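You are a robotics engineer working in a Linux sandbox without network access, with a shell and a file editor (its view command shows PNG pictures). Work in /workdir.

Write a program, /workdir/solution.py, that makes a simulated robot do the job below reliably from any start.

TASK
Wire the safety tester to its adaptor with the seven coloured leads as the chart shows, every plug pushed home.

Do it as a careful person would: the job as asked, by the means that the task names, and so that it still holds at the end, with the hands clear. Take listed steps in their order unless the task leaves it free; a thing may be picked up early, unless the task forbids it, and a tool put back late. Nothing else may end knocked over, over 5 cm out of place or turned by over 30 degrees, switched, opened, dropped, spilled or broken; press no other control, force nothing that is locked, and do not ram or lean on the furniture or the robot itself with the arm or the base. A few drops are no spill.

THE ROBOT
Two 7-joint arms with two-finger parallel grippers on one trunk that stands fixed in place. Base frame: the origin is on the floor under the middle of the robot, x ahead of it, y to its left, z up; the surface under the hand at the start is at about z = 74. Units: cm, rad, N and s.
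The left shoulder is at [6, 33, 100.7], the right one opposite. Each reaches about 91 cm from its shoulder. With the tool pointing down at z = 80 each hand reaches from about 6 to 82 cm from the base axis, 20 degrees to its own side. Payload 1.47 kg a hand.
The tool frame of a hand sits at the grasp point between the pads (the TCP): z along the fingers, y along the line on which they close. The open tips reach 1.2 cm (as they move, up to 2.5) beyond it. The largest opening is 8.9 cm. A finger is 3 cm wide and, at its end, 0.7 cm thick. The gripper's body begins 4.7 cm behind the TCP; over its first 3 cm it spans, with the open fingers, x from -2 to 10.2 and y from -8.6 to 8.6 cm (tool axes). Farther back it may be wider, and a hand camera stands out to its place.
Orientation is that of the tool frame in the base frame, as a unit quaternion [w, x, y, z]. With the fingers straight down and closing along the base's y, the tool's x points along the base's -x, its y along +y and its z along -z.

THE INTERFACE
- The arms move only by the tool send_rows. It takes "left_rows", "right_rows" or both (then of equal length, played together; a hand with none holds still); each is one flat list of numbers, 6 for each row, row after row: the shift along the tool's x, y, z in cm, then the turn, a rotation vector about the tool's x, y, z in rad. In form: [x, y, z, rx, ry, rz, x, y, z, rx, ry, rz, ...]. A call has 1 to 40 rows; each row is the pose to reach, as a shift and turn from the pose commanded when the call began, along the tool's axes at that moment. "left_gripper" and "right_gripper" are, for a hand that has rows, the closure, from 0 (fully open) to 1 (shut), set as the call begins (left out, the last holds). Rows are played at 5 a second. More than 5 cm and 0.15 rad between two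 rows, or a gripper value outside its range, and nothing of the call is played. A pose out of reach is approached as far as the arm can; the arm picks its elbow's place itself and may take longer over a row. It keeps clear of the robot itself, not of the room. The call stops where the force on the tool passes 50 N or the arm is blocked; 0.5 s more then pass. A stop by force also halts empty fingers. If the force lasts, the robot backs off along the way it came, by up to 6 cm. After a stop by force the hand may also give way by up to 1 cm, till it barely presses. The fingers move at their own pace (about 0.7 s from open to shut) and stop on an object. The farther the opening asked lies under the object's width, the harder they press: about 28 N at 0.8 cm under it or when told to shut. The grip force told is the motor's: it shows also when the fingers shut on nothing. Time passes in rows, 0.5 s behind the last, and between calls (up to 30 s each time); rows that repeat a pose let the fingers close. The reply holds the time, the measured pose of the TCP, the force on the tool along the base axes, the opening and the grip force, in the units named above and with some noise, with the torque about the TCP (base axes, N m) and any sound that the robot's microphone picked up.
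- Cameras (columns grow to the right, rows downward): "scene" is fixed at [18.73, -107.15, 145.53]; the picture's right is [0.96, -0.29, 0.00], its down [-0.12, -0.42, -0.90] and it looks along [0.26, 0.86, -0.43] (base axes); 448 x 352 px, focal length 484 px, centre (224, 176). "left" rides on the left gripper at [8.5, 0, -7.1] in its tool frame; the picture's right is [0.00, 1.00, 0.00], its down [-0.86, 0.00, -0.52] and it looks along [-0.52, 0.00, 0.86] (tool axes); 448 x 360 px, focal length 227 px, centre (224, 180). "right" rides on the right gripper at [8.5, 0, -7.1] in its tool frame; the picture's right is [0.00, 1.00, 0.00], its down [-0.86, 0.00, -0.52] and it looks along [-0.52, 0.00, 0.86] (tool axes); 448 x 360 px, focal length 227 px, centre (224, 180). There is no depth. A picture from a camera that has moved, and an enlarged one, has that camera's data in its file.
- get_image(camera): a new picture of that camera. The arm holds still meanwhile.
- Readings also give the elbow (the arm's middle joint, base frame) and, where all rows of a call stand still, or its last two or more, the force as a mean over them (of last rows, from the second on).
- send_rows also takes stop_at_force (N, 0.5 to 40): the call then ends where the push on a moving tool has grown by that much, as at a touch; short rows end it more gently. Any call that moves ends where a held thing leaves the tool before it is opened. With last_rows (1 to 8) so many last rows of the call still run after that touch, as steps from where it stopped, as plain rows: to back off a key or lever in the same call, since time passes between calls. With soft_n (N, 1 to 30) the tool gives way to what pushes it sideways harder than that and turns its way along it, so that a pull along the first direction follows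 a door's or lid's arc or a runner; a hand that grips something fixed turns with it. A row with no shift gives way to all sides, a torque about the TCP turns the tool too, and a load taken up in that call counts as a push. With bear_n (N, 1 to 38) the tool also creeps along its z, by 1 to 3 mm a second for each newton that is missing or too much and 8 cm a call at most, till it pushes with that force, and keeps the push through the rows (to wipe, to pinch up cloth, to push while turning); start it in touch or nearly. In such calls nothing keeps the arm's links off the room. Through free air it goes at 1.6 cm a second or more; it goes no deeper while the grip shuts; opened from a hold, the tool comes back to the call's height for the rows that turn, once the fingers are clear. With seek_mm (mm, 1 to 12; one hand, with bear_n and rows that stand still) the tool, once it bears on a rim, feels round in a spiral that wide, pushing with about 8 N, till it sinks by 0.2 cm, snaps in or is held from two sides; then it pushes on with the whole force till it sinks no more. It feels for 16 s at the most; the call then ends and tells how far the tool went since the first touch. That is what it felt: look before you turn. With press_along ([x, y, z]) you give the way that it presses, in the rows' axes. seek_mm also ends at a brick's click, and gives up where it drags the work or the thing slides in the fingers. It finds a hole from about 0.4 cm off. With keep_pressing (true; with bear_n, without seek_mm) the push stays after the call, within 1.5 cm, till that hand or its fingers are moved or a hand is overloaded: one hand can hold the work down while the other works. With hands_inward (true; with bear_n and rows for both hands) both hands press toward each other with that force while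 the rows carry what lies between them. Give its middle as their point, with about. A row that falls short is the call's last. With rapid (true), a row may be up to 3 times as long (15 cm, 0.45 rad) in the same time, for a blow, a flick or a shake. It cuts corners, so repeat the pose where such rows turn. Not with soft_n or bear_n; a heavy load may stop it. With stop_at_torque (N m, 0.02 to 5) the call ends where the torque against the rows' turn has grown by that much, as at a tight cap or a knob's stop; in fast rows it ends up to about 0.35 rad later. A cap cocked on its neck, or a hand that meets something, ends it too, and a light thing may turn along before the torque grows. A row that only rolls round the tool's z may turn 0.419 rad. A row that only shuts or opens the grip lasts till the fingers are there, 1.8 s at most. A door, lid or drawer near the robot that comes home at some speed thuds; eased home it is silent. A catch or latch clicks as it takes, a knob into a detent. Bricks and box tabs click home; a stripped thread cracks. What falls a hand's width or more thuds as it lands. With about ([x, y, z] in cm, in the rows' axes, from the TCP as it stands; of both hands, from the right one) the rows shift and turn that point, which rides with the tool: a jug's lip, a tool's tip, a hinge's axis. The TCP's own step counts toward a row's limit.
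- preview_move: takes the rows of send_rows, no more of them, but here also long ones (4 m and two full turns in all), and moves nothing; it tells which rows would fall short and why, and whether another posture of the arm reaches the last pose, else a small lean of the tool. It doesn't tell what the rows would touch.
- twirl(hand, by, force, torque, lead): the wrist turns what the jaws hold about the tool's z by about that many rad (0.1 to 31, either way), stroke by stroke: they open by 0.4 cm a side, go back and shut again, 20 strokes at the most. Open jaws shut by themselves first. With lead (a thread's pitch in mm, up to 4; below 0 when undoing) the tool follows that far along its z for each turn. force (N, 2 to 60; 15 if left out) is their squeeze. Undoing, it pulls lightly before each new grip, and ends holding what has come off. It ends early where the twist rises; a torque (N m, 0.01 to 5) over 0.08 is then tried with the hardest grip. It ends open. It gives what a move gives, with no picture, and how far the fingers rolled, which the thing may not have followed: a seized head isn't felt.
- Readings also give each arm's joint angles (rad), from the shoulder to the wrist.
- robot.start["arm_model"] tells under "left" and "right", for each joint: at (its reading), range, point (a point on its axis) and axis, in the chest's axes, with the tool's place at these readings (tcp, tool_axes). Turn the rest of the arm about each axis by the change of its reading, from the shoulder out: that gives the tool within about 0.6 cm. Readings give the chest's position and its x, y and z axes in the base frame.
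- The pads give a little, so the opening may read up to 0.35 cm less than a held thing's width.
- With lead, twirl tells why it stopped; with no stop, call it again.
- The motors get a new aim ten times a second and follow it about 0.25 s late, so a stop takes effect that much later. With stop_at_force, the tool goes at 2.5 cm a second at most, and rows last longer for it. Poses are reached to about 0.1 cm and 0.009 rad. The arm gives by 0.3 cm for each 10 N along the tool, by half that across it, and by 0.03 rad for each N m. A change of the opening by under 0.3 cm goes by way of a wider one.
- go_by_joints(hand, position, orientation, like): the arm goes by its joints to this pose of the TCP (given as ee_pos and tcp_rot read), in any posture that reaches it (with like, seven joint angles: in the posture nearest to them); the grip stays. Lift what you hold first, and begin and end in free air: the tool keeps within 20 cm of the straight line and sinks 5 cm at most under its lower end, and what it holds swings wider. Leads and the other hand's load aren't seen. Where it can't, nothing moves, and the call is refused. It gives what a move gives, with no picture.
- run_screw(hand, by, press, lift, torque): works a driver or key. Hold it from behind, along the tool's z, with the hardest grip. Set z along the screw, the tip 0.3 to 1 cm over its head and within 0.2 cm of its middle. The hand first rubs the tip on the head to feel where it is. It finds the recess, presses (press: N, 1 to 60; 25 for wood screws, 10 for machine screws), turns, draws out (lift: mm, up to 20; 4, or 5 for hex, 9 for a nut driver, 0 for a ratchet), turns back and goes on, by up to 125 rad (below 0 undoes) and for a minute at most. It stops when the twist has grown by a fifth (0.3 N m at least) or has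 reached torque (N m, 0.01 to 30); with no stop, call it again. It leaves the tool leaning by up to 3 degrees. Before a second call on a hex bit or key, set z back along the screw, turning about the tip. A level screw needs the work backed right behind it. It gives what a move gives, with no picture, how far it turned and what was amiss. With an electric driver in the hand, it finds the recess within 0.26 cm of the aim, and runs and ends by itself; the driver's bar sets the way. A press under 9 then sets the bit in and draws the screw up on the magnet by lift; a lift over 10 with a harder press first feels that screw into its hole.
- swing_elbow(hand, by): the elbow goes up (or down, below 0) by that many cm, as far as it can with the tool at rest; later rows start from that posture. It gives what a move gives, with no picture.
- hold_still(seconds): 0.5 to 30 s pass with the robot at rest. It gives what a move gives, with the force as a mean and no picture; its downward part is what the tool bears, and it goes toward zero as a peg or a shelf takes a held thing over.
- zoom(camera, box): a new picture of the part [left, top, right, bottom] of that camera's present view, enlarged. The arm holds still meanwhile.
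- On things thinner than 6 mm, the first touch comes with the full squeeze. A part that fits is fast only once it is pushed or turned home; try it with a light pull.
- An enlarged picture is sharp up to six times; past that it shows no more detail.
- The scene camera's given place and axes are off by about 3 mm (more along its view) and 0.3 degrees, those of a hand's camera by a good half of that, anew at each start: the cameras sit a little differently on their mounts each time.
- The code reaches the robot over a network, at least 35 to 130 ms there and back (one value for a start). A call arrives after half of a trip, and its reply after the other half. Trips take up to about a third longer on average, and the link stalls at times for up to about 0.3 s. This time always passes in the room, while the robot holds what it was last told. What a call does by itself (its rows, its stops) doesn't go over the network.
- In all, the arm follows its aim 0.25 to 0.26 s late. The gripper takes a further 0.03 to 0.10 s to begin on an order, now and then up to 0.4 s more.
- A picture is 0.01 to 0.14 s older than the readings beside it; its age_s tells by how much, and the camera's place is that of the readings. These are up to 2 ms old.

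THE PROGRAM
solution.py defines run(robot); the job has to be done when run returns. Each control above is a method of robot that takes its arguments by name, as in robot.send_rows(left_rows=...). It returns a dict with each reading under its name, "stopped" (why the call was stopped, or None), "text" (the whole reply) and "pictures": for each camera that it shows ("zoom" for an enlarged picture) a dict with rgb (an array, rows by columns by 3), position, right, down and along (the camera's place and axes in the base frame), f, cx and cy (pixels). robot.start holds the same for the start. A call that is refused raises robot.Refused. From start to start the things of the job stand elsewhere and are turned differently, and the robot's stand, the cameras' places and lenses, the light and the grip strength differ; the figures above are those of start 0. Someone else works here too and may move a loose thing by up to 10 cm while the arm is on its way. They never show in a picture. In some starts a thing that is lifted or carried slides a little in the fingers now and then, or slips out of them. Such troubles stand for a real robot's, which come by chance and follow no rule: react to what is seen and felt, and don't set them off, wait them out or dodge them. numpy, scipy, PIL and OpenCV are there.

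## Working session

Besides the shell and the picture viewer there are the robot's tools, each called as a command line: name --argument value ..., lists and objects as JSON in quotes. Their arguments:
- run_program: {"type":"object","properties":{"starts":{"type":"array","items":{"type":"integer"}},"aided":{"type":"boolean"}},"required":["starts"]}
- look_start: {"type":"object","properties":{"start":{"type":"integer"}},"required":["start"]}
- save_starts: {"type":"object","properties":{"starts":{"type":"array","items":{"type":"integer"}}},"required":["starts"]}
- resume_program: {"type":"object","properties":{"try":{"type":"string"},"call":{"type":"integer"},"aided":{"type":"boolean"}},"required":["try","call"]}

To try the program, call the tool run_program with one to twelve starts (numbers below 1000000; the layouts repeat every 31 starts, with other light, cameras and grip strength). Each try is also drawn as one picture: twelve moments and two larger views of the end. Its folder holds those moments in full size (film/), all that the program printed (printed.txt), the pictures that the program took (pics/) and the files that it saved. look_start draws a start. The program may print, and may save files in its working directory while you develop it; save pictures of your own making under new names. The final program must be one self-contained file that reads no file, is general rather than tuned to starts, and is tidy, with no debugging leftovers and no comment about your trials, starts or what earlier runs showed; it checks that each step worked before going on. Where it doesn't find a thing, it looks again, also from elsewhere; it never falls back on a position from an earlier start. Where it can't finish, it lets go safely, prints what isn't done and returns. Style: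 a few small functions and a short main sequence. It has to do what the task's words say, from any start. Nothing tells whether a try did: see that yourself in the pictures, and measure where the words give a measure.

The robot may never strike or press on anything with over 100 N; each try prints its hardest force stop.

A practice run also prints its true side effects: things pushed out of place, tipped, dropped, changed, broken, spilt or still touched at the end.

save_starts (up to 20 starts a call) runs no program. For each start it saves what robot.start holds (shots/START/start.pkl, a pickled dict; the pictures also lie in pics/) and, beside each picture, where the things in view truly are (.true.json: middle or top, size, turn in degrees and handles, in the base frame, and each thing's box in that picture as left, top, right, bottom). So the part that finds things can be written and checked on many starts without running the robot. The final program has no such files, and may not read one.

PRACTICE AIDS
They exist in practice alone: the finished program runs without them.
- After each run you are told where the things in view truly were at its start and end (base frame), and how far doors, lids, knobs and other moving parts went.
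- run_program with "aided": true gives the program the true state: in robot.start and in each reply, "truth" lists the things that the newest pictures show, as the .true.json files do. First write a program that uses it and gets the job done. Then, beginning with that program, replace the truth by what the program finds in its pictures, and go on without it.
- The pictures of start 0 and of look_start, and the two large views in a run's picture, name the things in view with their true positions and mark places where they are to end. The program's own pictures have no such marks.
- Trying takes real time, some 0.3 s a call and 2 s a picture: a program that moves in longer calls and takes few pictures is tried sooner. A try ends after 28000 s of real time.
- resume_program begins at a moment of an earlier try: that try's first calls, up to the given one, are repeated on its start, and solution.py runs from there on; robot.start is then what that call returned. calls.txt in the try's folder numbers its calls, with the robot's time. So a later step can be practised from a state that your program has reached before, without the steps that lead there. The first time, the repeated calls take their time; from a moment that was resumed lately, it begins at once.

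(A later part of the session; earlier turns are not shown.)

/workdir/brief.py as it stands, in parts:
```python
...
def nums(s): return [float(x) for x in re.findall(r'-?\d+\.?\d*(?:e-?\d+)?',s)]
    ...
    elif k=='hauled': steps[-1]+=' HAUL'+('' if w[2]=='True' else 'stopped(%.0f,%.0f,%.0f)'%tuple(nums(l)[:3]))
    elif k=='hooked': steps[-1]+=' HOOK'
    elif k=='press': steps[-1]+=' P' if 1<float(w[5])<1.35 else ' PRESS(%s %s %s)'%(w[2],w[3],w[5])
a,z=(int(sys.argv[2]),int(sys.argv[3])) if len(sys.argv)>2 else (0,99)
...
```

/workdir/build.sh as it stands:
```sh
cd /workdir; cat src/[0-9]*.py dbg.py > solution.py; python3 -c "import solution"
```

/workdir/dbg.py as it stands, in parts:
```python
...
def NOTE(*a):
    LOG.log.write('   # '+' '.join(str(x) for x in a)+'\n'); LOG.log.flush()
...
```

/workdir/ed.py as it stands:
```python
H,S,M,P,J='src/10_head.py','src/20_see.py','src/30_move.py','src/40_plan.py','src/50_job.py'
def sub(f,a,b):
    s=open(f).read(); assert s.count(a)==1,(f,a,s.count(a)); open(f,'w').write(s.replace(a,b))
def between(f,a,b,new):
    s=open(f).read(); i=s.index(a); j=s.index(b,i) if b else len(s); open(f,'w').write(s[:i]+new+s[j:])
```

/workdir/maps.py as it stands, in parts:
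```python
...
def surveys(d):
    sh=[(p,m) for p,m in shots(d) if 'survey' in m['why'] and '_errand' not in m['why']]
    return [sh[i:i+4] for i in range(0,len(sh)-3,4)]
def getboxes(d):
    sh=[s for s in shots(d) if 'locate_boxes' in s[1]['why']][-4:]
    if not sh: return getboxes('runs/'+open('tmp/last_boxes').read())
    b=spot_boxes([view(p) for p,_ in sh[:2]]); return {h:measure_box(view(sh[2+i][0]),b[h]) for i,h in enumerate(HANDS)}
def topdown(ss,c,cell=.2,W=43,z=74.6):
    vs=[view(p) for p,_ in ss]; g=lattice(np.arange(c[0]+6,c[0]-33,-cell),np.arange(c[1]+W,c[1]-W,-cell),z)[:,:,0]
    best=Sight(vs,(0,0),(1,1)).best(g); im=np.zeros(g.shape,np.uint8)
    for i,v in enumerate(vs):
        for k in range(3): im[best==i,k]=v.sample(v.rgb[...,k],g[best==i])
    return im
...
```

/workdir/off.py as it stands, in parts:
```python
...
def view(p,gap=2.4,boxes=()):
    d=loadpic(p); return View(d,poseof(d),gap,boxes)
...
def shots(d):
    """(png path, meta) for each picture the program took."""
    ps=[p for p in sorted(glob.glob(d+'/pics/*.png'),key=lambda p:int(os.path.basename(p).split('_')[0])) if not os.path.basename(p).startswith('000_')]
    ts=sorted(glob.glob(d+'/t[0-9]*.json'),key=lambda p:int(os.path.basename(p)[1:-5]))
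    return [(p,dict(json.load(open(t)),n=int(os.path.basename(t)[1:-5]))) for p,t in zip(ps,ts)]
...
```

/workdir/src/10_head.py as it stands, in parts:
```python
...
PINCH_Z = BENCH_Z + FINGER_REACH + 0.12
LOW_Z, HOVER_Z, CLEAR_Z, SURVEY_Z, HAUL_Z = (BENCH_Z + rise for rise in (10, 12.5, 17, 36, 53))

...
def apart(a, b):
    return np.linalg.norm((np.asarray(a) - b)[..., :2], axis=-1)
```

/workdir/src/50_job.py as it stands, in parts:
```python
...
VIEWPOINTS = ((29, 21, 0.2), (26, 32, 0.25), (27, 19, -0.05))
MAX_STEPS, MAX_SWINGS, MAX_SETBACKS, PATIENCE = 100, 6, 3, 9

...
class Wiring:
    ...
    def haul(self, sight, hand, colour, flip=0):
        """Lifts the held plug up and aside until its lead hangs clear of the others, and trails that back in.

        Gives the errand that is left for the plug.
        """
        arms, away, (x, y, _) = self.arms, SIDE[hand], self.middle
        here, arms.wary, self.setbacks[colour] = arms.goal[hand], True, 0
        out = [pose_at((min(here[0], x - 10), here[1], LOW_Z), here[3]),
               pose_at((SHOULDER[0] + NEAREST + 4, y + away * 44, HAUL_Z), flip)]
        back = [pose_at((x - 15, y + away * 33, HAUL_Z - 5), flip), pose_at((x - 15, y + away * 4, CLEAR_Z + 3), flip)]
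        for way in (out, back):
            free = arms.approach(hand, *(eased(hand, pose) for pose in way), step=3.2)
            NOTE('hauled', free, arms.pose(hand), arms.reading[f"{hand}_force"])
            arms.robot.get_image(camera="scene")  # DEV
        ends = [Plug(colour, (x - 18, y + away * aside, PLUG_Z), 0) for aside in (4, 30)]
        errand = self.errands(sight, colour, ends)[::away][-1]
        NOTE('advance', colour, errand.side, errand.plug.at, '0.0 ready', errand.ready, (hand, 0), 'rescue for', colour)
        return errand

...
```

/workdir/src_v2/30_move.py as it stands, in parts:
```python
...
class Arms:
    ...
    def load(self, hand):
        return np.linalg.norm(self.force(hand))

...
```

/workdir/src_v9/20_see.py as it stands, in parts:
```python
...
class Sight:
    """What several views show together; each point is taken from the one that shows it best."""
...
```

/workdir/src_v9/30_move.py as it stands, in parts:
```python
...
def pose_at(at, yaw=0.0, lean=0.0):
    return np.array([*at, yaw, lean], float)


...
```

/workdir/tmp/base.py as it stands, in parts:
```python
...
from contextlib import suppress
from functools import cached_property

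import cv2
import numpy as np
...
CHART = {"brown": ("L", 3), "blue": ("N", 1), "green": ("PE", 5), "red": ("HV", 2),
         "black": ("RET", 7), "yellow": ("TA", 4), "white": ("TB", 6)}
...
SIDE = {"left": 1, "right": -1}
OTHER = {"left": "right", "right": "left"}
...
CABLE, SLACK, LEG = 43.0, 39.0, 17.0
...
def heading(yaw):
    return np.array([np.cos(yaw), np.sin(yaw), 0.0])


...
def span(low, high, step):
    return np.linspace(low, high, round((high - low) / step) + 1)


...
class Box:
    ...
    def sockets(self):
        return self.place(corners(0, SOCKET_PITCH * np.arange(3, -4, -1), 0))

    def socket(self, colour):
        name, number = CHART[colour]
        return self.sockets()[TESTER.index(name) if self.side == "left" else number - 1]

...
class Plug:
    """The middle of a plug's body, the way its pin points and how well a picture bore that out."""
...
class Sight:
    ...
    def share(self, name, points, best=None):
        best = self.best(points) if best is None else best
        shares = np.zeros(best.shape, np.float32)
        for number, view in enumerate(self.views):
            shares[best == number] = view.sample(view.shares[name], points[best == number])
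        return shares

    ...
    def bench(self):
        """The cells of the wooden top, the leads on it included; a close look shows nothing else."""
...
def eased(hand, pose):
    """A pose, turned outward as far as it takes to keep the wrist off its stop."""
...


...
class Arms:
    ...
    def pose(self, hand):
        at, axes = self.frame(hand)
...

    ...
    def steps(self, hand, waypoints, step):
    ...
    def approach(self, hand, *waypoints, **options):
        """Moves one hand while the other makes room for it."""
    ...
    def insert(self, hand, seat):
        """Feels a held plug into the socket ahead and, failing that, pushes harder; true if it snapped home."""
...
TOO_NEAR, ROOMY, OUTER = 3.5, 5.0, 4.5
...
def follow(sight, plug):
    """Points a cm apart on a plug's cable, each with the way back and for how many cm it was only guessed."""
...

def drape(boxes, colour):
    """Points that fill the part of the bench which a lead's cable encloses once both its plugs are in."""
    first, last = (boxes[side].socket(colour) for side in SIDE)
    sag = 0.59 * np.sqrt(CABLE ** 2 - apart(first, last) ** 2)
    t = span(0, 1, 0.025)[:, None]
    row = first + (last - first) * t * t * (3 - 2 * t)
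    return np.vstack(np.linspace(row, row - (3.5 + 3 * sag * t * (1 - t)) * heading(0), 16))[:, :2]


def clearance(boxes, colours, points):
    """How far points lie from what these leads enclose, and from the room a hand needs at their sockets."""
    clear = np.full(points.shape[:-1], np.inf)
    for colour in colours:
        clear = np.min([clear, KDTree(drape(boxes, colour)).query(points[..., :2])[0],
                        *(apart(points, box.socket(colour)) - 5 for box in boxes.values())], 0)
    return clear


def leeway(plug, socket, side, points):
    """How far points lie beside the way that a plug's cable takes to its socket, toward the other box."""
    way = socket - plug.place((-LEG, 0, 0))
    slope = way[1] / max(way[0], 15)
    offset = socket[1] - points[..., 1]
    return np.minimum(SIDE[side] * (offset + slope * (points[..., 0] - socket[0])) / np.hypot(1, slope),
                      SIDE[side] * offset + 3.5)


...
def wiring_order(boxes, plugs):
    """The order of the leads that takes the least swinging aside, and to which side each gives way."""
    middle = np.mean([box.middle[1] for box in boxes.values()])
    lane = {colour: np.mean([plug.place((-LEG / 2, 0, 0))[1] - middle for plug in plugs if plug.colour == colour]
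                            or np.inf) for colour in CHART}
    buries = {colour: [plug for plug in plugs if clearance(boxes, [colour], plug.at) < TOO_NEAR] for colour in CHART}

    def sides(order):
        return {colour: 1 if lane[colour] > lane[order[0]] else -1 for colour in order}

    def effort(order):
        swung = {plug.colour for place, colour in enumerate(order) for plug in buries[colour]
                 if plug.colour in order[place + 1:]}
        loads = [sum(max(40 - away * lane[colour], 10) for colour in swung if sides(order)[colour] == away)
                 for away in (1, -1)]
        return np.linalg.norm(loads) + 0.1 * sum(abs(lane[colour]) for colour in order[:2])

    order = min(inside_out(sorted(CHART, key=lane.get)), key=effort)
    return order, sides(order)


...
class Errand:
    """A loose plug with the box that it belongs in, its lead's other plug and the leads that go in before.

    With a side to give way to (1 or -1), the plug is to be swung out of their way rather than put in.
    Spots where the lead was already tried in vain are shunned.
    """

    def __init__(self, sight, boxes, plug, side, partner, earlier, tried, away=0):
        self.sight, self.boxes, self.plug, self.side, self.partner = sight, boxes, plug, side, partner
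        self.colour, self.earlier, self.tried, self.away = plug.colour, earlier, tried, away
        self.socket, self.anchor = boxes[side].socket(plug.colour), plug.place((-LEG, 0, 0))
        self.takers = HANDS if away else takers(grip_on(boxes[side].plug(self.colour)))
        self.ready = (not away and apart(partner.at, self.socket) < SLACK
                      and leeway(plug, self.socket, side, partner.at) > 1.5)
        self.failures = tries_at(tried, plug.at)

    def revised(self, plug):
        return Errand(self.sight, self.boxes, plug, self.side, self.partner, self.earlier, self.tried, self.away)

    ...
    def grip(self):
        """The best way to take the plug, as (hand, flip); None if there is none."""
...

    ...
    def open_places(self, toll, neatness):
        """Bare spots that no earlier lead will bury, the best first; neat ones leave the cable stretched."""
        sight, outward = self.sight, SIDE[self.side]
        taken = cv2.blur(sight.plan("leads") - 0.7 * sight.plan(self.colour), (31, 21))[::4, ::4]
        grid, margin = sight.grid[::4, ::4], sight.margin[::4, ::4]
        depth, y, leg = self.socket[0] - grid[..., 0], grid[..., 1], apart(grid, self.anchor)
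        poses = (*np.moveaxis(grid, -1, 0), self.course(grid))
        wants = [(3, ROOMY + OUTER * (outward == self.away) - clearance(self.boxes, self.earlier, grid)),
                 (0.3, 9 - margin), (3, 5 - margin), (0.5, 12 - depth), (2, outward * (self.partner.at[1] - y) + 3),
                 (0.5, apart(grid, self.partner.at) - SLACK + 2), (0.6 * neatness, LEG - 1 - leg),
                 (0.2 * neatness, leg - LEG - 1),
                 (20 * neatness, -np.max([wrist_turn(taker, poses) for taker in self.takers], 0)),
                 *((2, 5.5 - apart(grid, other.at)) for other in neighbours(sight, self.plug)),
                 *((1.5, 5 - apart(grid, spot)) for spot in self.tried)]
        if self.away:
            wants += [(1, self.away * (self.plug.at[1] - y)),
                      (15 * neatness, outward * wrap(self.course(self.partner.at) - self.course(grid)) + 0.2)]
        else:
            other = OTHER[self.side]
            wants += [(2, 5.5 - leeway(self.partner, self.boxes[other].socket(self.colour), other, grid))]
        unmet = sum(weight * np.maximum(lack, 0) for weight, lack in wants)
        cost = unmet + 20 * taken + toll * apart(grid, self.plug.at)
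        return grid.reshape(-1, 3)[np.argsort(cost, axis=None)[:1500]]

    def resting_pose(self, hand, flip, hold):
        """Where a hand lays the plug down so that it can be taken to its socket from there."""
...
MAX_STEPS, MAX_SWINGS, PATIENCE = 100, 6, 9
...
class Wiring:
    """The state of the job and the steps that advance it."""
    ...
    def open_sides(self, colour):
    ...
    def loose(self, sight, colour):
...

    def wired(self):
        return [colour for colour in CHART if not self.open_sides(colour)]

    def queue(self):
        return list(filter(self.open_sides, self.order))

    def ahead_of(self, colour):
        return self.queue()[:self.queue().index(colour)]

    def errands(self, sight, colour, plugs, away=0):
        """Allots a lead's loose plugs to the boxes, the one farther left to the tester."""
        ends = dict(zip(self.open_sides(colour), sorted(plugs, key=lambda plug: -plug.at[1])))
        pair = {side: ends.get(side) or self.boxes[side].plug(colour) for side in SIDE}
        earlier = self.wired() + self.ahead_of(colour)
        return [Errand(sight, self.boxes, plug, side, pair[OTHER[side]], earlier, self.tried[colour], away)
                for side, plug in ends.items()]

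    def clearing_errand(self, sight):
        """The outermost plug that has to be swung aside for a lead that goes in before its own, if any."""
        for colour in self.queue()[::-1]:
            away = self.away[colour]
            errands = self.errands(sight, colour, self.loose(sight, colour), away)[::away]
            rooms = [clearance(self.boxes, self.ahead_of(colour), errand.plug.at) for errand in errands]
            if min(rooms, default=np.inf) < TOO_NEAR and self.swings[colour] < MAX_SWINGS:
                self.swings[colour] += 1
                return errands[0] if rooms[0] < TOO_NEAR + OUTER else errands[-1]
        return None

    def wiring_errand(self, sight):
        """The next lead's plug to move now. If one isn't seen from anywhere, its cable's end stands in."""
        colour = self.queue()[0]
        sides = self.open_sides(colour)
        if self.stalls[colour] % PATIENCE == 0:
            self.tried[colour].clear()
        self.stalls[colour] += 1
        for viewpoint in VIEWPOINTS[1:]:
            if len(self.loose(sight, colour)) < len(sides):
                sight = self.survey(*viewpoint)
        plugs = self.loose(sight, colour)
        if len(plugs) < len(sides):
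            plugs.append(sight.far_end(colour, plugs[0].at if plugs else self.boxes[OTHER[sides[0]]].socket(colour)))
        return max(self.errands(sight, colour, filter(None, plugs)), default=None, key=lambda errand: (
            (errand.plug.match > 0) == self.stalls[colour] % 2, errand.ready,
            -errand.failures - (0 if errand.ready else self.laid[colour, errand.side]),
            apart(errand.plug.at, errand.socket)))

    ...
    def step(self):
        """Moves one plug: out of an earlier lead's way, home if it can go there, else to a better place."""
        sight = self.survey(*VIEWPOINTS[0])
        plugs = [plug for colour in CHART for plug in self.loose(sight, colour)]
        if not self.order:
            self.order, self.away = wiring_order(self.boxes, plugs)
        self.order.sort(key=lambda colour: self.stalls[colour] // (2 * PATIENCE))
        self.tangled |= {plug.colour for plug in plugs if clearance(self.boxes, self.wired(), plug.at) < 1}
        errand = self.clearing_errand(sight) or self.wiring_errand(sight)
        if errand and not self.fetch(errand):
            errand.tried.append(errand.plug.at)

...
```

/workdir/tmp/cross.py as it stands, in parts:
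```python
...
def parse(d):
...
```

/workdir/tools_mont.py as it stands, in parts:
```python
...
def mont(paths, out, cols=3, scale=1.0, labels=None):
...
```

View /workdir/tmp/a.png

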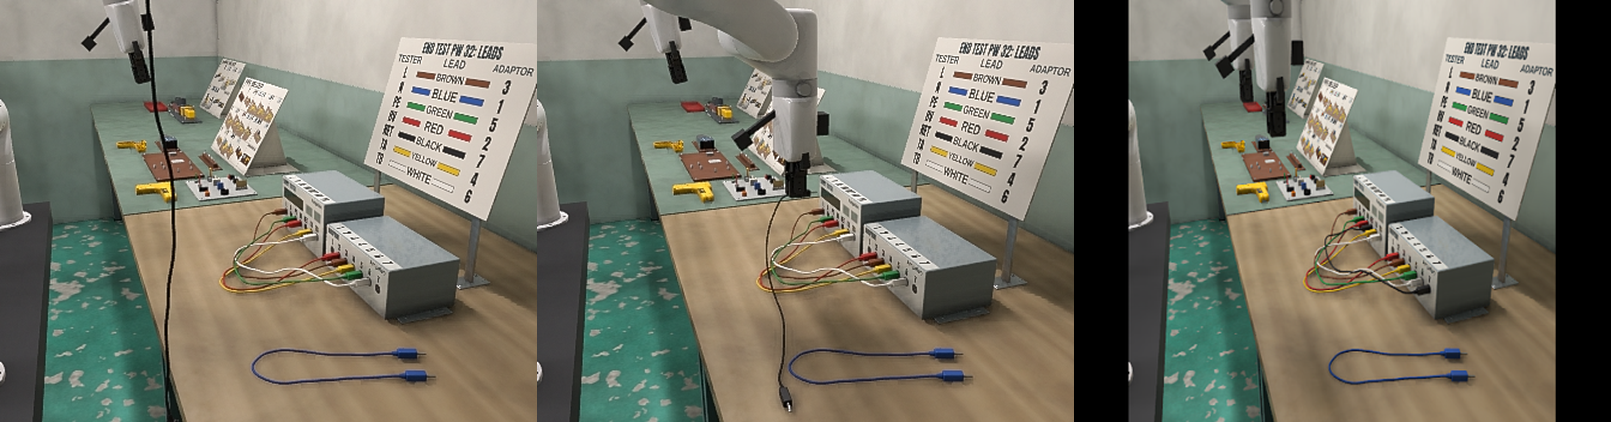

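```bash
cd /workdir && cat > tmp/edges.py <<'E'
from off import *
from maps import *
seen={}
for d in sorted(glob.glob('runs/02[678]_*')+glob.glob('runs/032_*')):
    k=int(d.split('start')[1])%31
    if k in seen: continue
    b=getboxes(d); x,y,_=(b['left'].middle+b['right'].middle)/2
    vs=[view(p,2.4,b.values()) for p,_ in surveys(d)[0]]
    S=Sight(vs,(x-46,y-60),(x+16,y+56)); B=S.bench>0; g=S.grid
    col=lambda yy:g[:,0,0][B[:,np.abs(g[0,:,1]-yy).argmin()]]
    row=g[0,:,1][B[np.abs(g[:,0,0]-(x-20)).argmin()]]
    seen[k]=1
    print(k,'box %.0f %.0f'%(x,y),'edge x',[round(col(y+a).min()) if len(col(y+a)) else None for a in(30,0,-30)],'ends %.0f %.0f'%(row.max()-y,row.min()-y))
E
PYTHONPATH=.:$PYTHONPATH python3 tmp/edges.py | sort -n
```

```text
0 box 65 5 edge x [32, 32, 32] ends 43 -60
1 box 65 -5 edge x [32, 32, 32] ends 42 -60
2 box 65 -10 edge x [32, 31, 30] ends 43 -60
3 box 70 5 edge x [37, 37, 37] ends 43 -60
4 box 70 -5 edge x [38, 37, 37] ends 42 -60
5 box 65 -5 edge x [32, 32, 32] ends 43 -60
6 box 65 -10 edge x [32, 31, 30] ends 42 -60
7 box 55 -0 edge x [22, 22, 22] ends 43 -60
8 box 65 -5 edge x [32, 32, 32] ends 43 -60
9 box 65 -10 edge x [32, 31, 30] ends 42 -60
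10 box 65 5 edge x [32, 32, 32] ends 43 -60
11 box 64 -0 edge x [32, 31, 31] ends 43 -60
12 box 65 -5 edge x [32, 32, 32] ends 43 -60
13 box 70 -0 edge x [37, 37, 37] ends 43 -60
14 box 65 0 edge x [32, 32, 32] ends 42 -60
15 box 70 -15 edge x [36, 35, 34] ends 43 -60
16 box 65 -15 edge x [32, 31, 30] ends 42 -60
17 box 69 -10 edge x [36, 36, 35] ends 42 -60
18 box 70 -5 edge x [37, 37, 37] ends 43 -60
20 box 60 -10 edge x [27, 26, 26] ends 42 -60
21 box 60 -5 edge x [27, 27, 27] ends 43 -60
22 box 70 -10 edge x [37, 36, 35] ends 43 -60
23 box 60 5 edge x [27, 27, 27] ends 43 -60
24 box 65 -0 edge x [32, 32, 32] ends 42 -60
25 box 65 5 edge x [32, 32, 32] ends 43 -60
26 box 60 -10 edge x [27, 26, 25] ends 43 -60
27 box 70 -0 edge x [37, 37, 37] ends 43 -60
28 box 70 -5 edge x [37, 37, 37] ends 43 -60
29 box 65 -0 edge x [32, 32, 32] ends 42 -60
30 box 65 -10 edge x [32, 31, 30] ends 42 -60
```

```bash
cd /workdir && cat > tmp/e4.py <<'E'
from ed import *
sub(H,"(10, 12.5, 17, 36, 53))","(10, 12.5, 17, 36, 55))")
sub(J,"y + away * 44, HAUL_Z), flip)]","y + away * 41, HAUL_Z), flip)]")
sub(J,"        back = [pose_at((x - 15, y + away * 33, HAUL_Z - 5), flip), pose_at((x - 15, y + away * 4, CLEAR_Z + 3), flip)]\n",
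"        back = [pose_at((x - 11, y + away * 32, HAUL_Z - 6), flip, 0.5 * (not flip)),\n                pose_at((x - 14, y + away * 4, CLEAR_Z + 3), flip)]\n")
E
PYTHONPATH=. python3 tmp/e4.py
grep -nE '^(23[6-9]|24[0-2]) ' runs/027_start92/log.txt | cut -c1-100; python3 res.py 027_start92 240 8; python3 -c "import solution"; python3 brief.py 027_start95 18 36 | cut -c1-150; python3 brief.py 028_start115 9 14 | cut -c1-150
```

```text
319:236 t392.0 r563(2.3) te>step>fetch>deliver>plug_in>insert>ask send n1  r [61.24, 2.1, 80.81] y-0
320:237 t395.2 r572(8.2) p>fetch>deliver>plug_in>insert>press>ask send n13 {'stop_at_force': 22} r [
322:238 t396.6 r575(3.4) te>step>fetch>deliver>plug_in>let_go>ask send n1  r [61.95, 2.19, 80.84] y0
323:239 t401.3 r583(7.6) te>step>fetch>deliver>plug_in>let_go>ask send n3 {'stop_at_force': 5} r [61
324:240 t404.6 r585(1.9) complete>step>survey>ask send n12  l [35.94, 11.13, 109.98] y-0.00 F[-0.3, 
325:241 zoom {'camera': 'left', 'box': [15, 25, 240, 206]} complete>step>survey>ask
326:242 zoom {'camera': 'left', 'box': [208, 25, 433, 206]} complete>step>survey>ask
{'left': ['brown', 'yellow', 'red'], 'right': ['brown', 'yellow']}
18/313 whi>R (39,-12 -1.1) r own0.27
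19/327 whi>R (39,-12 -1.2) r HOME
20/346 bla>R (53,15 0.2) nr l lay(38,-3 -0.4)
21/363 bla>L (54,23 0.5) l HOME
22/382 bla>R (39,-5 -0.5) r HOME
23/400 gre>R (50,12 1.5) l lay(38,-17 -0.7)
24/418 gre>R (40,-15 -0.1) r T g1.68 HOME
25/436 gre>L (51,5 1.4) l T noseek(-0.3,0.0,0.2) touch@451(insert) lay(44,5 1.3)FAILED MEND
26/462 FAR gre>L (59,5 1.0) nohand T draw[8] notow e0.0
27/481 FAR gre>L (59,5 1.0) nohand T draw[8] notow e0.0
28/500 FAR gre>L (59,5 1.0) nohand T draw[8] g0.35 touch@518(draw_out) tow(56,-3) MEND
29/526 FAR gre>L (59,5 1.0) nohand T draw[8] touch@540(close_on) g0.09 notow e1.0
30/549 FAR gre>L (59,5 1.0) nohand T draw[8] g0.20 touch@565(draw_out) tow(54,-12)
31/572 gre>L (53,-2 0.3) l T movedNone
32/579 gre>L (53,-2 0.3) l T movedNone
33/586 gre>L (53,-2 0.3) l T draw[8] touch@591(close_on) g0.21 touch@594(draw_out) tow(40,0) touch@596(let_go) HOOK
34/603 gre>L (44,-1 0.8) l T HOME
35/621 blu>L (56,-44 -0.4) nr r lay(37,-12 0.4)
9/163 yel>R (45,-32 -1.4) r HOME
10/180 whi>R (58,15 1.2) nr l lay(43,-14 -0.7)
11/197 whi>L (46,22 1.5) l lay(46,-5 -0.4) MEND
12/214 whi>R (44,-15 -0.8) r HOME
13/230 whi>L (50,-9 -0.0) r T STOP@236(>take>close_on>ask) g0.01 g0.01 PRESS(yellow left 0.01) THUD@245 g0.01 PRESS(yellow left 0.01) touch@258(press)
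```

resume_program --try "027_start92" --call 239

```text
start 92: the program ran to its end; ended at 681 s after 121 calls; force stops 0; side effects: none; picture: runs/036_start92/film.png
truly, at the start (base frame, cm): brown test lead middle [42.4, -14.4, 74.2]; brown test plug middle [54.3, -7.9, 74.6], turned -72.0 degrees; brown test plug middle [55.9, -12.8, 74.6], turned -72.0 degrees; blue test lead middle [48.8, -49.6, 74.2]; blue test plug middle [57.5, -39.1, 74.6], turned -50.0 degrees; blue test plug middle [60.8, -43.1, 74.6], turned -50.0 degrees; green test lead middle [44.8, 5.4, 74.3]; green test plug middle [56.9, 13.0, 74.6], turned -67.0 degrees; green test plug middle [57.4, 7.9, 74.6], turned -69.0 degrees; red test lead middle [35.4, -26.2, 74.3]; red test plug middle [48.2, -27.1, 74.6], turned -96.0 degrees; red test plug middle [48.4, -31.8, 74.6], turned -103.0 degrees; black test lead middle [48.3, 19.7, 74.2]; black test plug middle [60.4, 25.9, 74.6], turned -74.0 degrees; black test plug middle [61.9, 20.9, 74.6], turned -74.0 degrees; yellow test lead middle [44.3, -26.8, 74.3]
truly, at the end (base frame, cm): brown test lead middle [52.8, -4.4, 75.8]; brown test plug middle [63.6, 10.4, 78.5], turned -90.0 degrees; brown test plug middle [63.6, -19.2, 78.5], turned -90.0 degrees; blue test lead middle [48.8, -49.6, 74.2]; blue test plug middle [57.5, -39.1, 74.6], turned -50.0 degrees; blue test plug middle [60.8, -43.1, 74.6], turned -50.0 degrees; green test lead middle [41.8, 9.9, 74.3]; green test plug middle [52.6, 19.4, 74.8], turned -45.0 degrees; green test plug middle [52.9, 14.9, 74.6], turned -74.0 degrees; red test lead middle [51.7, -2.7, 78.7]; red test plug middle [45.3, -6.5, 74.8], turned -116.0 degrees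; red test plug middle [63.6, 2.0, 78.5], turned -72.0 degrees; black test lead middle [48.3, 19.7, 74.2]; black test plug middle [60.4, 25.9, 74.6], turned -74.0 degrees; black test plug middle [61.9, 20.9, 74.6], turned -74.0 degrees; yellow test lead middle [54.0, -7.4, 77.0]
[('blue', 'left'), ('blue', 'right'), ('green', 'left'), ('green', 'right'), ('red', 'right'), ('black', 'left'), ('black', 'right'), ('white', 'left'), ('white', 'right')] True
```

```bash
cd /workdir; python3 brief.py 036_start92 | cut -c1-190; grep -E 'haul|unplug' runs/036_start92/log.txt | grep -v zoom | cut -c1-260 | tail -22; cat > sc.py <<'E'
"""python3 sc.py RUN [k,k]: the scene pictures that a try took, then top-down maps of those surveys"""
import sys
from maps import *
d='runs/'+sys.argv[1]
ims=[np.array(Image.open(p).convert('RGB')) for p in sorted(glob.glob(d+'/pics/*scene.png')) if '000_' not in p]
if len(sys.argv)>2:
    b=getboxes(d); c=(b['left'].middle+b['right'].middle)/2; S=surveys(d)
    for k in map(int,sys.argv[2].split(',')):
        im=np.zeros((352,448,3),np.uint8); t=topdown(S[k],c,.13,29.1); im[:t.shape[0],:t.shape[1]]=t[:352,:448]; ims.append(im)
mont(ims,'tmp/a.png',4,.95,['']*len(ims))
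E
python3 sc.py 036_start92 0,3,4,5,6,7
```

```text
0/5 red>R (63,-1 0.6) nohand draw[8] notow e0.0
1/19 red>R (64,-2 -1.7) nohand T draw[1] none
2/24 red>R (64,-2 -1.7) nohand T draw[1] none
3/29 FAR red>R (50,-0 0.3) r T draw[8] notow e0.0
4/50 red>L (65,2 0.0) nr nohand POP@56 UNPLUG touch@57(haul) HAULstopped(43,18,108) touch@59(haul) HAULstopped(46,19,112) red>R (47,-6 0.0) nr l lay(41,-2 0.3)
5/69 red>R (43,-2 0.6) r T noseek(-0.4,0.2,0.6) touch@81(press) lay(41,-6 0.5)
6/92 red>R (42,-7 1.2) l T g1.53
7/106 red>L (45,5 0.8) l T HOME
051 t472.0 r78(2.4) step>unplug>take_seated>approach>ask send n9  l [62.3, 2.23, 91.12] y0.01 F[-0.1, 0.2, 0.2] g2.01 j [ 0.4  1.3 -2.6] 
052 t473.4 r79(1.0) step>unplug>take_seated>close_on>ask send n3  l [62.14, 2.32, 83.2] y0.01 F[-0.4, 1.0, 0.0] g2.01 j [ 0.3  1.4 -2.5] 
053 t474.3 r80(1.3) tep>unplug>take_seated>close_on>trim>ask send n1  l [62.12, 2.03, 83.37] y0.01 F[-0.2, -0.3, 0.6] g2.01 j [ 0.3  1.4 -2.5] 
054 t476.0 r81(1.3) step>unplug>take_seated>close_on>ask send n1 {'stop_at_force': 5} l [62.12, 2.02, 80.74] y0.01 F[-0.2, 0.6, -0.3] g2.01 j [ 0.4  1.4 -2.5] 
055 t477.1 r83(1.7) step>unplug>take_seated>close_on>ask send n1  l [62.12, 2.0, 80.73] y0.01 F[0.0, -0.1, -0.4] g1.19 j [ 0.4  1.4 -2.5] 
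056 t479.9 r89(6.1) step>unplug>ask send n11 {'stop_at_force': 22} l [59.12, 1.92, 80.88] y0.01 F[-0.1, 0.1, -0.2] g1.19 j [ 0.4  1.6 -2.5] ['heard: pop']
   # unplugged red left gap 1.19
057 t495.7 r137(47.9) step>unplug>haul>approach>ask send n20 {'stop_at_force': 5} l [43.33, 17.77, 108.37] y-0.04 F[0.7, -1.2, -1.7] g1.19 j [ 0.2  2.  -2.8] ["stopped in row 13 (left hand): the force on the tool changed by as much as was asked; the commanded 
   # hauled False [ 43.33  17.77 108.37  -0.04   0.01] [0.7, -1.2, -1.7]
058 get_image {'camera': 'scene'} step>unplug>haul
059 t498.8 r146(8.1) step>unplug>haul>approach>ask send n19 {'stop_at_force': 5} l [46.16, 18.63, 111.67] y-0.02 F[2.1, -3.8, -3.6] g1.19 j [ 0.2  1.9 -2.8] | r [35.51, -35.13, 109.79] y-0.22 F[0.2, 0.4, 1.4] g2.41 j [ 0.3  2.4 -2.7] ["stopped in row 2 (left h
   # hauled False [ 46.16  18.63 111.67  -0.02   0.12] [2.1, -3.8, -3.6]
060 get_image {'camera': 'scene'} step>unplug>haul
062 t525.4 r223(3.6) tep>unplug>deliver>lay_down>set_down>ask send n1 {'stop_at_force': 5} l [41.26, -1.45, 77.6] y0.35 F[0.3, 0.2, 0.2] g1.19 j [ 0.5  2.1 -1.9] 
```

View /workdir/tmp/a.png

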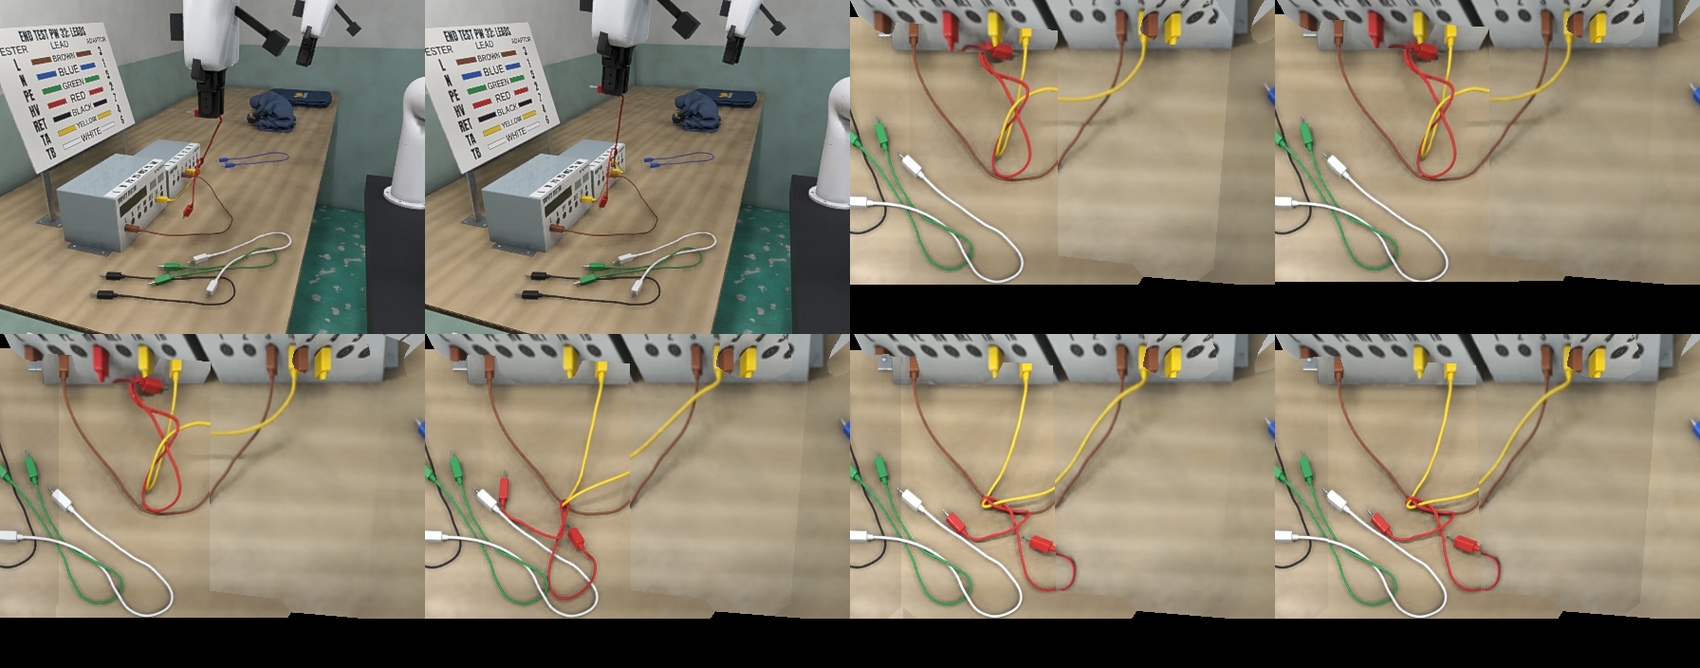

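```bash
cd /workdir && cat > tmp/cross3.py <<'E'
import pickle
from off import *
R=pickle.load(open('tmp/cross.pkl','rb'))
bad={('025_start72',7),('026_start77',8),('026_start77',20),('026_start78',12),('026_start79',20),('026_start80',8),('028_start103',7),('028_start109',12),('028_start110',24),('028_start111',8),('032_start108',8),('032_start108',23),('027_start92',12),('027_start92',11)}
for rad,thr in((7,1),(9,1),(9,1.5),(9,2),(11,1.5)):
    hit={}
    for r in R:
        n=min((r['line'][:,3]<3).sum(),26); L=r['line'][:n,:3]
        if n<2: continue
        fine=np.vstack([np.linspace(a,c,10,endpoint=False) for a,c in zip(L[:-1],L[1:])])
        for o in r['others']:
            v=r['on'][o['colour']][:len(fine)][apart(fine,o['at'])<rad].sum()
            if v>thr: hit.setdefault((r['run'][5:],r['colour'],o['colour']),[]).append((r['k'],round(float(v),1)))
    got={(k[0],s) for k,v in hit.items() for s,_ in v}
    print(rad,thr,'pairs',len(hit),'missed',sorted(bad-got))
    if (rad,thr)==(9,1.5):
        for k,v in sorted(hit.items(),key=lambda kv:int(kv[0][0].split('start')[1])%31): print('   L%d'%(int(k[0].split('start')[1])%31),*k,v)
E
PYTHONPATH=.:$PYTHONPATH python3 tmp/cross3.py
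```

```text
7 1 pairs 30 missed [('025_start72', 7), ('026_start77', 20), ('026_start80', 8), ('027_start92', 11), ('028_start103', 7), ('028_start111', 8)]
9 1 pairs 41 missed [('026_start77', 20), ('027_start92', 11)]
9 1.5 pairs 37 missed [('026_start77', 20), ('026_start80', 8), ('027_start92', 11), ('028_start111', 8)]
   L1 025_start63 black green [(21, 2.1)]
   L1 025_start63 green black [(33, 9.3), (36, 6.7), (37, 6.6), (39, 6.6), (42, 10.7)]
   L1 026_start63 black green [(20, 19.4), (22, 6.6)]
   L1 027_start94 black green [(20, 8.1), (20, 25.5)]
   L3 027_start96 brown yellow [(7, 8.2)]
   L4 025_start66 yellow brown [(20, 2.3)]
   L4 026_start66 brown yellow [(9, 2.3)]
   L4 027_start97 brown yellow [(9, 21.2)]
   L10 025_start72 brown white [(7, 4.2)]
   L10 028_start103 brown white [(7, 3.5)]
   L14 028_start107 white green [(15, 16.9), (15, 16.7), (19, 29.7), (19, 30.4)]
   L14 028_start107 white black [(17, 1.8)]
   L14 032_start107 white green [(14, 24.4), (14, 24.3)]
   L15 026_start77 brown black [(8, 3.4)]
   L15 026_start77 brown white [(8, 13.4)]
   L15 026_start77 green black [(18, 8.1), (18, 9.1)]
   L15 028_start108 brown white [(9, 13.1)]
   L15 028_start108 green black [(22, 8.4), (23, 6.5), (23, 7.5), (24, 7.9), (24, 7.6), (25, 4.3), (26, 13.8), (26, 14.4)]
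   L15 032_start108 brown white [(6, 3.8), (8, 11.8)]
   L15 032_start108 green black [(20, 5.0), (21, 7.2), (21, 9.8), (22, 15.0), (22, 19.7), (23, 4.3), (23, 3.1)]
   L16 026_start78 red blue [(12, 4.5), (12, 4.5)]
   L16 026_start78 green black [(22, 1.9)]
   L16 028_start109 red blue [(12, 5.3), (12, 5.3)]
   L16 028_start109 green black [(21, 2.4), (21, 2.4)]
   L17 026_start79 green black [(20, 5.1)]
   L17 028_start110 green black [(21, 18.7), (21, 18.7), (24, 2.4), (24, 4.7)]
   L20 028_start113 green black [(18, 2.1), (18, 2.8)]
   L21 026_start83 brown yellow [(7, 23.1)]
   L21 028_start114 brown yellow [(9, 25.1)]
   L21 032_start114 brown yellow [(7, 25.9)]
   L24 032_start117 white brown [(5, 3.3), (5, 3.3)]
   L24 032_start117 brown black [(7, 1.9)]
   L25 026_start87 yellow red [(14, 7.6), (14, 6.0), (15, 3.2), (15, 3.2)]
   L25 032_start118 yellow red [(13, 5.9), (13, 5.9), (14, 6.6), (14, 6.6)]
   L29 027_start91 yellow red [(11, 6.8)]
   L29 032_start122 yellow red [(11, 7.5)]
   L30 027_start92 yellow red [(12, 5.9), (12, 5.9)]
9 2 pairs 34 missed [('026_start77', 20), ('026_start80', 8), ('027_start92', 11), ('028_start111', 8)]
11 1.5 pairs 51 missed [('027_start92', 11)]
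```

```bash
cd /workdir && cat > tmp/e5.py <<'E'
from ed import *
sub(H,"from functools import cached_property\n","from functools import cached_property\nfrom itertools import islice\n")
between(P,"def drape(boxes","def leeway(",'''def drape(boxes, colour):
    """Points that fill the part of the bench which a wired lead encloses, and a hand's room at its sockets."""
    first, last = (boxes[side].socket(colour) for side in SIDE)
    sag = 0.59 * np.sqrt(CABLE ** 2 - apart(first, last) ** 2)
    t = span(0, 1, 0.025)[:, None]
    row = first + (last - first) * t * t * (3 - 2 * t)
    disc = np.vstack([np.outer(span(1, 5, 1), heading(way)) for way in span(0, 6.2, 0.2)])
    return np.vstack([*np.linspace(row, row - (3.5 + 3 * sag * t * (1 - t)) * heading(0), 16),
                      first + disc, last + disc])


def sweep(sight, plug, socket, riders):
    """Points that fill what a plug's cable sweeps on its way to a socket, if one of these plugs lies across it."""
    trace = np.array([at for at, _, guessed in islice(follow(sight, plug), 26) if guessed < 3])
    cable = np.vstack(np.linspace(trace[:-1], trace[1:], 10, endpoint=False))
    ridden = any(sight.share(rider.colour, cable) @ (apart(cable, rider.at) < 9) > 1 for rider in riders)
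    return np.vstack(np.linspace(trace, socket, 30)) if ridden else np.empty((0, 3))


def clearance(zones, points):
    """How far points lie from these parts of the bench."""
    return KDTree(np.vstack([np.empty((0, 3)), *zones])[:, :2]).query(points[..., :2])[0]


''')
sub(P,"clearance(boxes, [colour], plug.at) < TOO_NEAR] for colour in CHART}","clearance([drape(boxes, colour)], plug.at) < TOO_NEAR]\n              for colour in CHART}")
sub(P,"its lead's other plug and the leads that go in before.","its lead's other plug and the zones of earlier leads.")
sub(P,"partner, earlier, tried, away=0):","partner, zones, tried, away=0):")
sub(P,"self.colour, self.earlier, self.tried, self.away = plug.colour, earlier, tried, away","self.colour, self.zones, self.tried, self.away = plug.colour, zones, tried, away")
sub(P,"self.partner, self.earlier, self.tried","self.partner, self.zones, self.tried")
sub(P,"clearance(self.boxes, self.earlier, grid)","clearance(self.zones, grid)")
between(J,"    def wired(self):","    def wiring_errand(",'''    def queue(self):
        return list(filter(self.open_sides, self.order))

    def stuck(self, colour):
        return self.setbacks[colour] >= MAX_SETBACKS

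    def buried(self):
        """The zones of the leads that are in."""
        return [drape(self.boxes, colour) for colour in CHART if not self.open_sides(colour)]

    def errands(self, sight, colour, plugs, zones=(), away=0):
        """Allots a lead's loose plugs to the boxes, the one farther left to the tester."""
        ends = dict(zip(self.open_sides(colour), sorted(plugs, key=lambda plug: -plug.at[1])))
        pair = {side: ends.get(side) or self.boxes[side].plug(colour) for side in SIDE}
        zones = [*self.buried(), *zones]
        return [Errand(sight, self.boxes, plug, side, pair[OTHER[side]], zones, self.tried[colour], away)
                for side, plug in ends.items()]

    def clearing_errand(self, sight):
        """The outermost plug that an earlier lead would bury or drag along, if any: it has to be swung aside."""
        queue = self.queue()
        leading = self.errands(sight, queue[0], self.loose(sight, queue[0]))
        for place, colour in list(enumerate(queue))[:0:-1]:
            plugs, away = self.loose(sight, colour), self.away[colour]
            zones = [drape(self.boxes, earlier) for earlier in queue[:place]]
            zones += [sweep(sight, errand.plug, errand.socket, plugs) for errand in leading]
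            errands = self.errands(sight, colour, plugs, zones, away)[::away]
            rooms = [clearance(zones, errand.plug.at) for errand in errands]
            if min(rooms, default=np.inf) < TOO_NEAR and self.swings[colour] < MAX_SWINGS:
                NOTE('astride', colour, [len(zone) for zone in zones[place:]], rooms)
                self.swings[colour] += 1
                return errands[0] if rooms[0] < TOO_NEAR + OUTER else errands[-1]
        return None

''')
sub(J,"clearance(self.boxes, self.wired(), plug.at) < 1}","clearance(self.buried(), plug.at) < 1}")
between(J,"        for way in (out, back):","        ends = [Plug(colour, (x - 18",'''        free = arms.approach(hand, *(eased(hand, pose) for pose in out), step=3.2)
        NOTE('hauled', free, arms.pose(hand), arms.reading[f"{hand}_force"])
        arms.robot.get_image(camera="scene")  # DEV
        arms.approach(hand, *(eased(hand, pose) for pose in (back if free else back[1:])), step=3.2)
        arms.robot.get_image(camera="scene")  # DEV
''')
sub(J,"MAX_SETBACKS, PATIENCE = 100, 6, 3, 9","MAX_SETBACKS, PATIENCE = 100, 6, 4, 9")
E
PYTHONPATH=. python3 tmp/e5.py; python3 - <<'E'
s=open('/workdir/brief.py').read()
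s=s.replace("    elif k=='hooked'","    elif k=='astride': steps[-1]+=' ASTRIDE' if any(nums(l[l.index('['):l.index(']')])) else ''\n    elif k=='hooked'",1)
open('/workdir/brief.py','w').write(s)
E
sh build.sh; sh final.sh tmp/base.py; cat > tmp/t5.py <<'E'
import sys,time
from off import *
from maps import *
sys.path.insert(0,'tmp')
from cross import parse
from tools_mont import mont
ims=[];lab=[]
for run,k in (('032_start108',6),('032_start108',8),('032_start108',20),('032_start108',23),('027_start92',12),('028_start109',12),('028_start110',21),('032_start114',7),('032_start118',13),('032_start107',14),('027_start94',20),('028_start103',7)):
    d='runs/'+run; b=getboxes(d); steps=parse(d)
    for s in steps[:k]:
        if s['act']=='home': b[s['side']].filled.add(s['colour'])
    job=Wiring(None,b); l=[x for x in open(d+'/log.txt') if '# order' in x][0]
    job.order=eval(l[l.index('['):l.index(']')+1]); job.away=eval(l[l.index('{'):])
    sh=dict((m['n'],p) for p,m in shots(d)); n=steps[k]['n']; x,y,_=job.middle
    S=Sight([view(sh[i],2.4,b.values()) for i in range(n-3,n+1)],(x-46,y-60),(x+16,y+56))
    t=time.time(); e=job.clearing_errand(S)
    im=topdown([(sh[i],0) for i in range(n-3,n+1)],job.middle,.15).copy(); px=lambda p:(int((y+43-p[1])/.15),int((x+6-p[0])/.15))
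    if e:
        g=e.grip(); to=e.resting_pose(*g,-1.3) if g else None
        print(run,k,e.colour,e.side,e.plug.at,g,to,'%.1fs'%(time.time()-t))
        if to is not None: cv2.arrowedLine(im,px(e.plug.at),px(to),(255,0,255),2)
    ims.append(im); lab.append('%s %d'%(run,k))
mont(ims,'tmp/a.png',3,1,lab)
E
PYTHONPATH=.:$PYTHONPATH python3 tmp/t5.py
```

```text
lines 1303 False
unused run
big open_places 24
big fetch 27
  # astride white [780, 0] [17.29515994713791, 2.909336616086459]
032_start108 6 white right [50.88  1.56 74.6 ] ('left', 0) [47.11  2.22 76.9   0.99  0.  ] 2.4s
  # astride white [780] [15.759517314262595, 1.2857585021938316]
032_start108 8 white right [51.56  1.36 74.6 ] ('left', 0) [47.38  2.08 76.9   1.23  0.  ] 2.3s
  # astride black [780, 780] [0.8278415021180829, 0.19671947865167008]
032_start108 20 black left [49.87 12.   74.6 ] ('left', 0) [46.1  19.99 76.9   0.79  0.  ] 1.3s
  # astride black [780] [2.647106095218179, 0.35324354414300174]
032_start108 23 black left [49.34 11.79 74.6 ] ('left', 0) [46.02 17.68 76.9   0.69  0.  ] 1.1s
  # astride red [780] [1.4252195176835782, 0.2924061634661978]
027_start92 12 red right [ 46.93 -31.27  74.6 ] ('right', 0) [ 39.91 -35.94  76.9   -1.3    0.  ] 1.4s
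  # astride blue [780, 780] [2.557788352253022, 0.1598413295234197]
028_start109 12 blue right [ 46.41 -48.5   74.6 ] ('right', 3.141592653589793) [ 41.7  -66.14  76.9    2.37   0.  ] 1.2s
  # astride black [780, 0] [0.33777544725790687, 0.31067495591133726]
028_start110 21 black left [55.68 24.11 74.6 ] ('left', 3.141592653589793) [66.59 26.8  76.9   3.14  0.  ] 1.3s
  # astride red [780, 780] [3.515939836446643, 0.12989118035469166]
032_start118 13 red right [ 46.23 -19.61  74.6 ] ('right', 0) [ 41.48 -27.27  76.9   -1.3    0.  ] 1.5s
  # astride green [720, 0] [0.41667458190648504, 1.3032729832444816]
032_start107 14 green left [46.44 24.91 74.6 ] ('left', 0) [41.48 33.32 76.9   1.07  0.  ] 2.3s
  # astride green [780, 0] [6.957884582212284, 2.6818490326512117]
027_start94 20 green left [56.94 28.81 74.6 ] ('left', 0) [56.11 31.8  76.9   0.68  0.  ] 1.0s
  # astride white [780] [5.247366082800303, 1.0908712142496422]
028_start103 7 white left [42.75 26.18 74.6 ] ('left', 0) [38.37 28.72 76.9   1.26  0.  ] 1.5s
```

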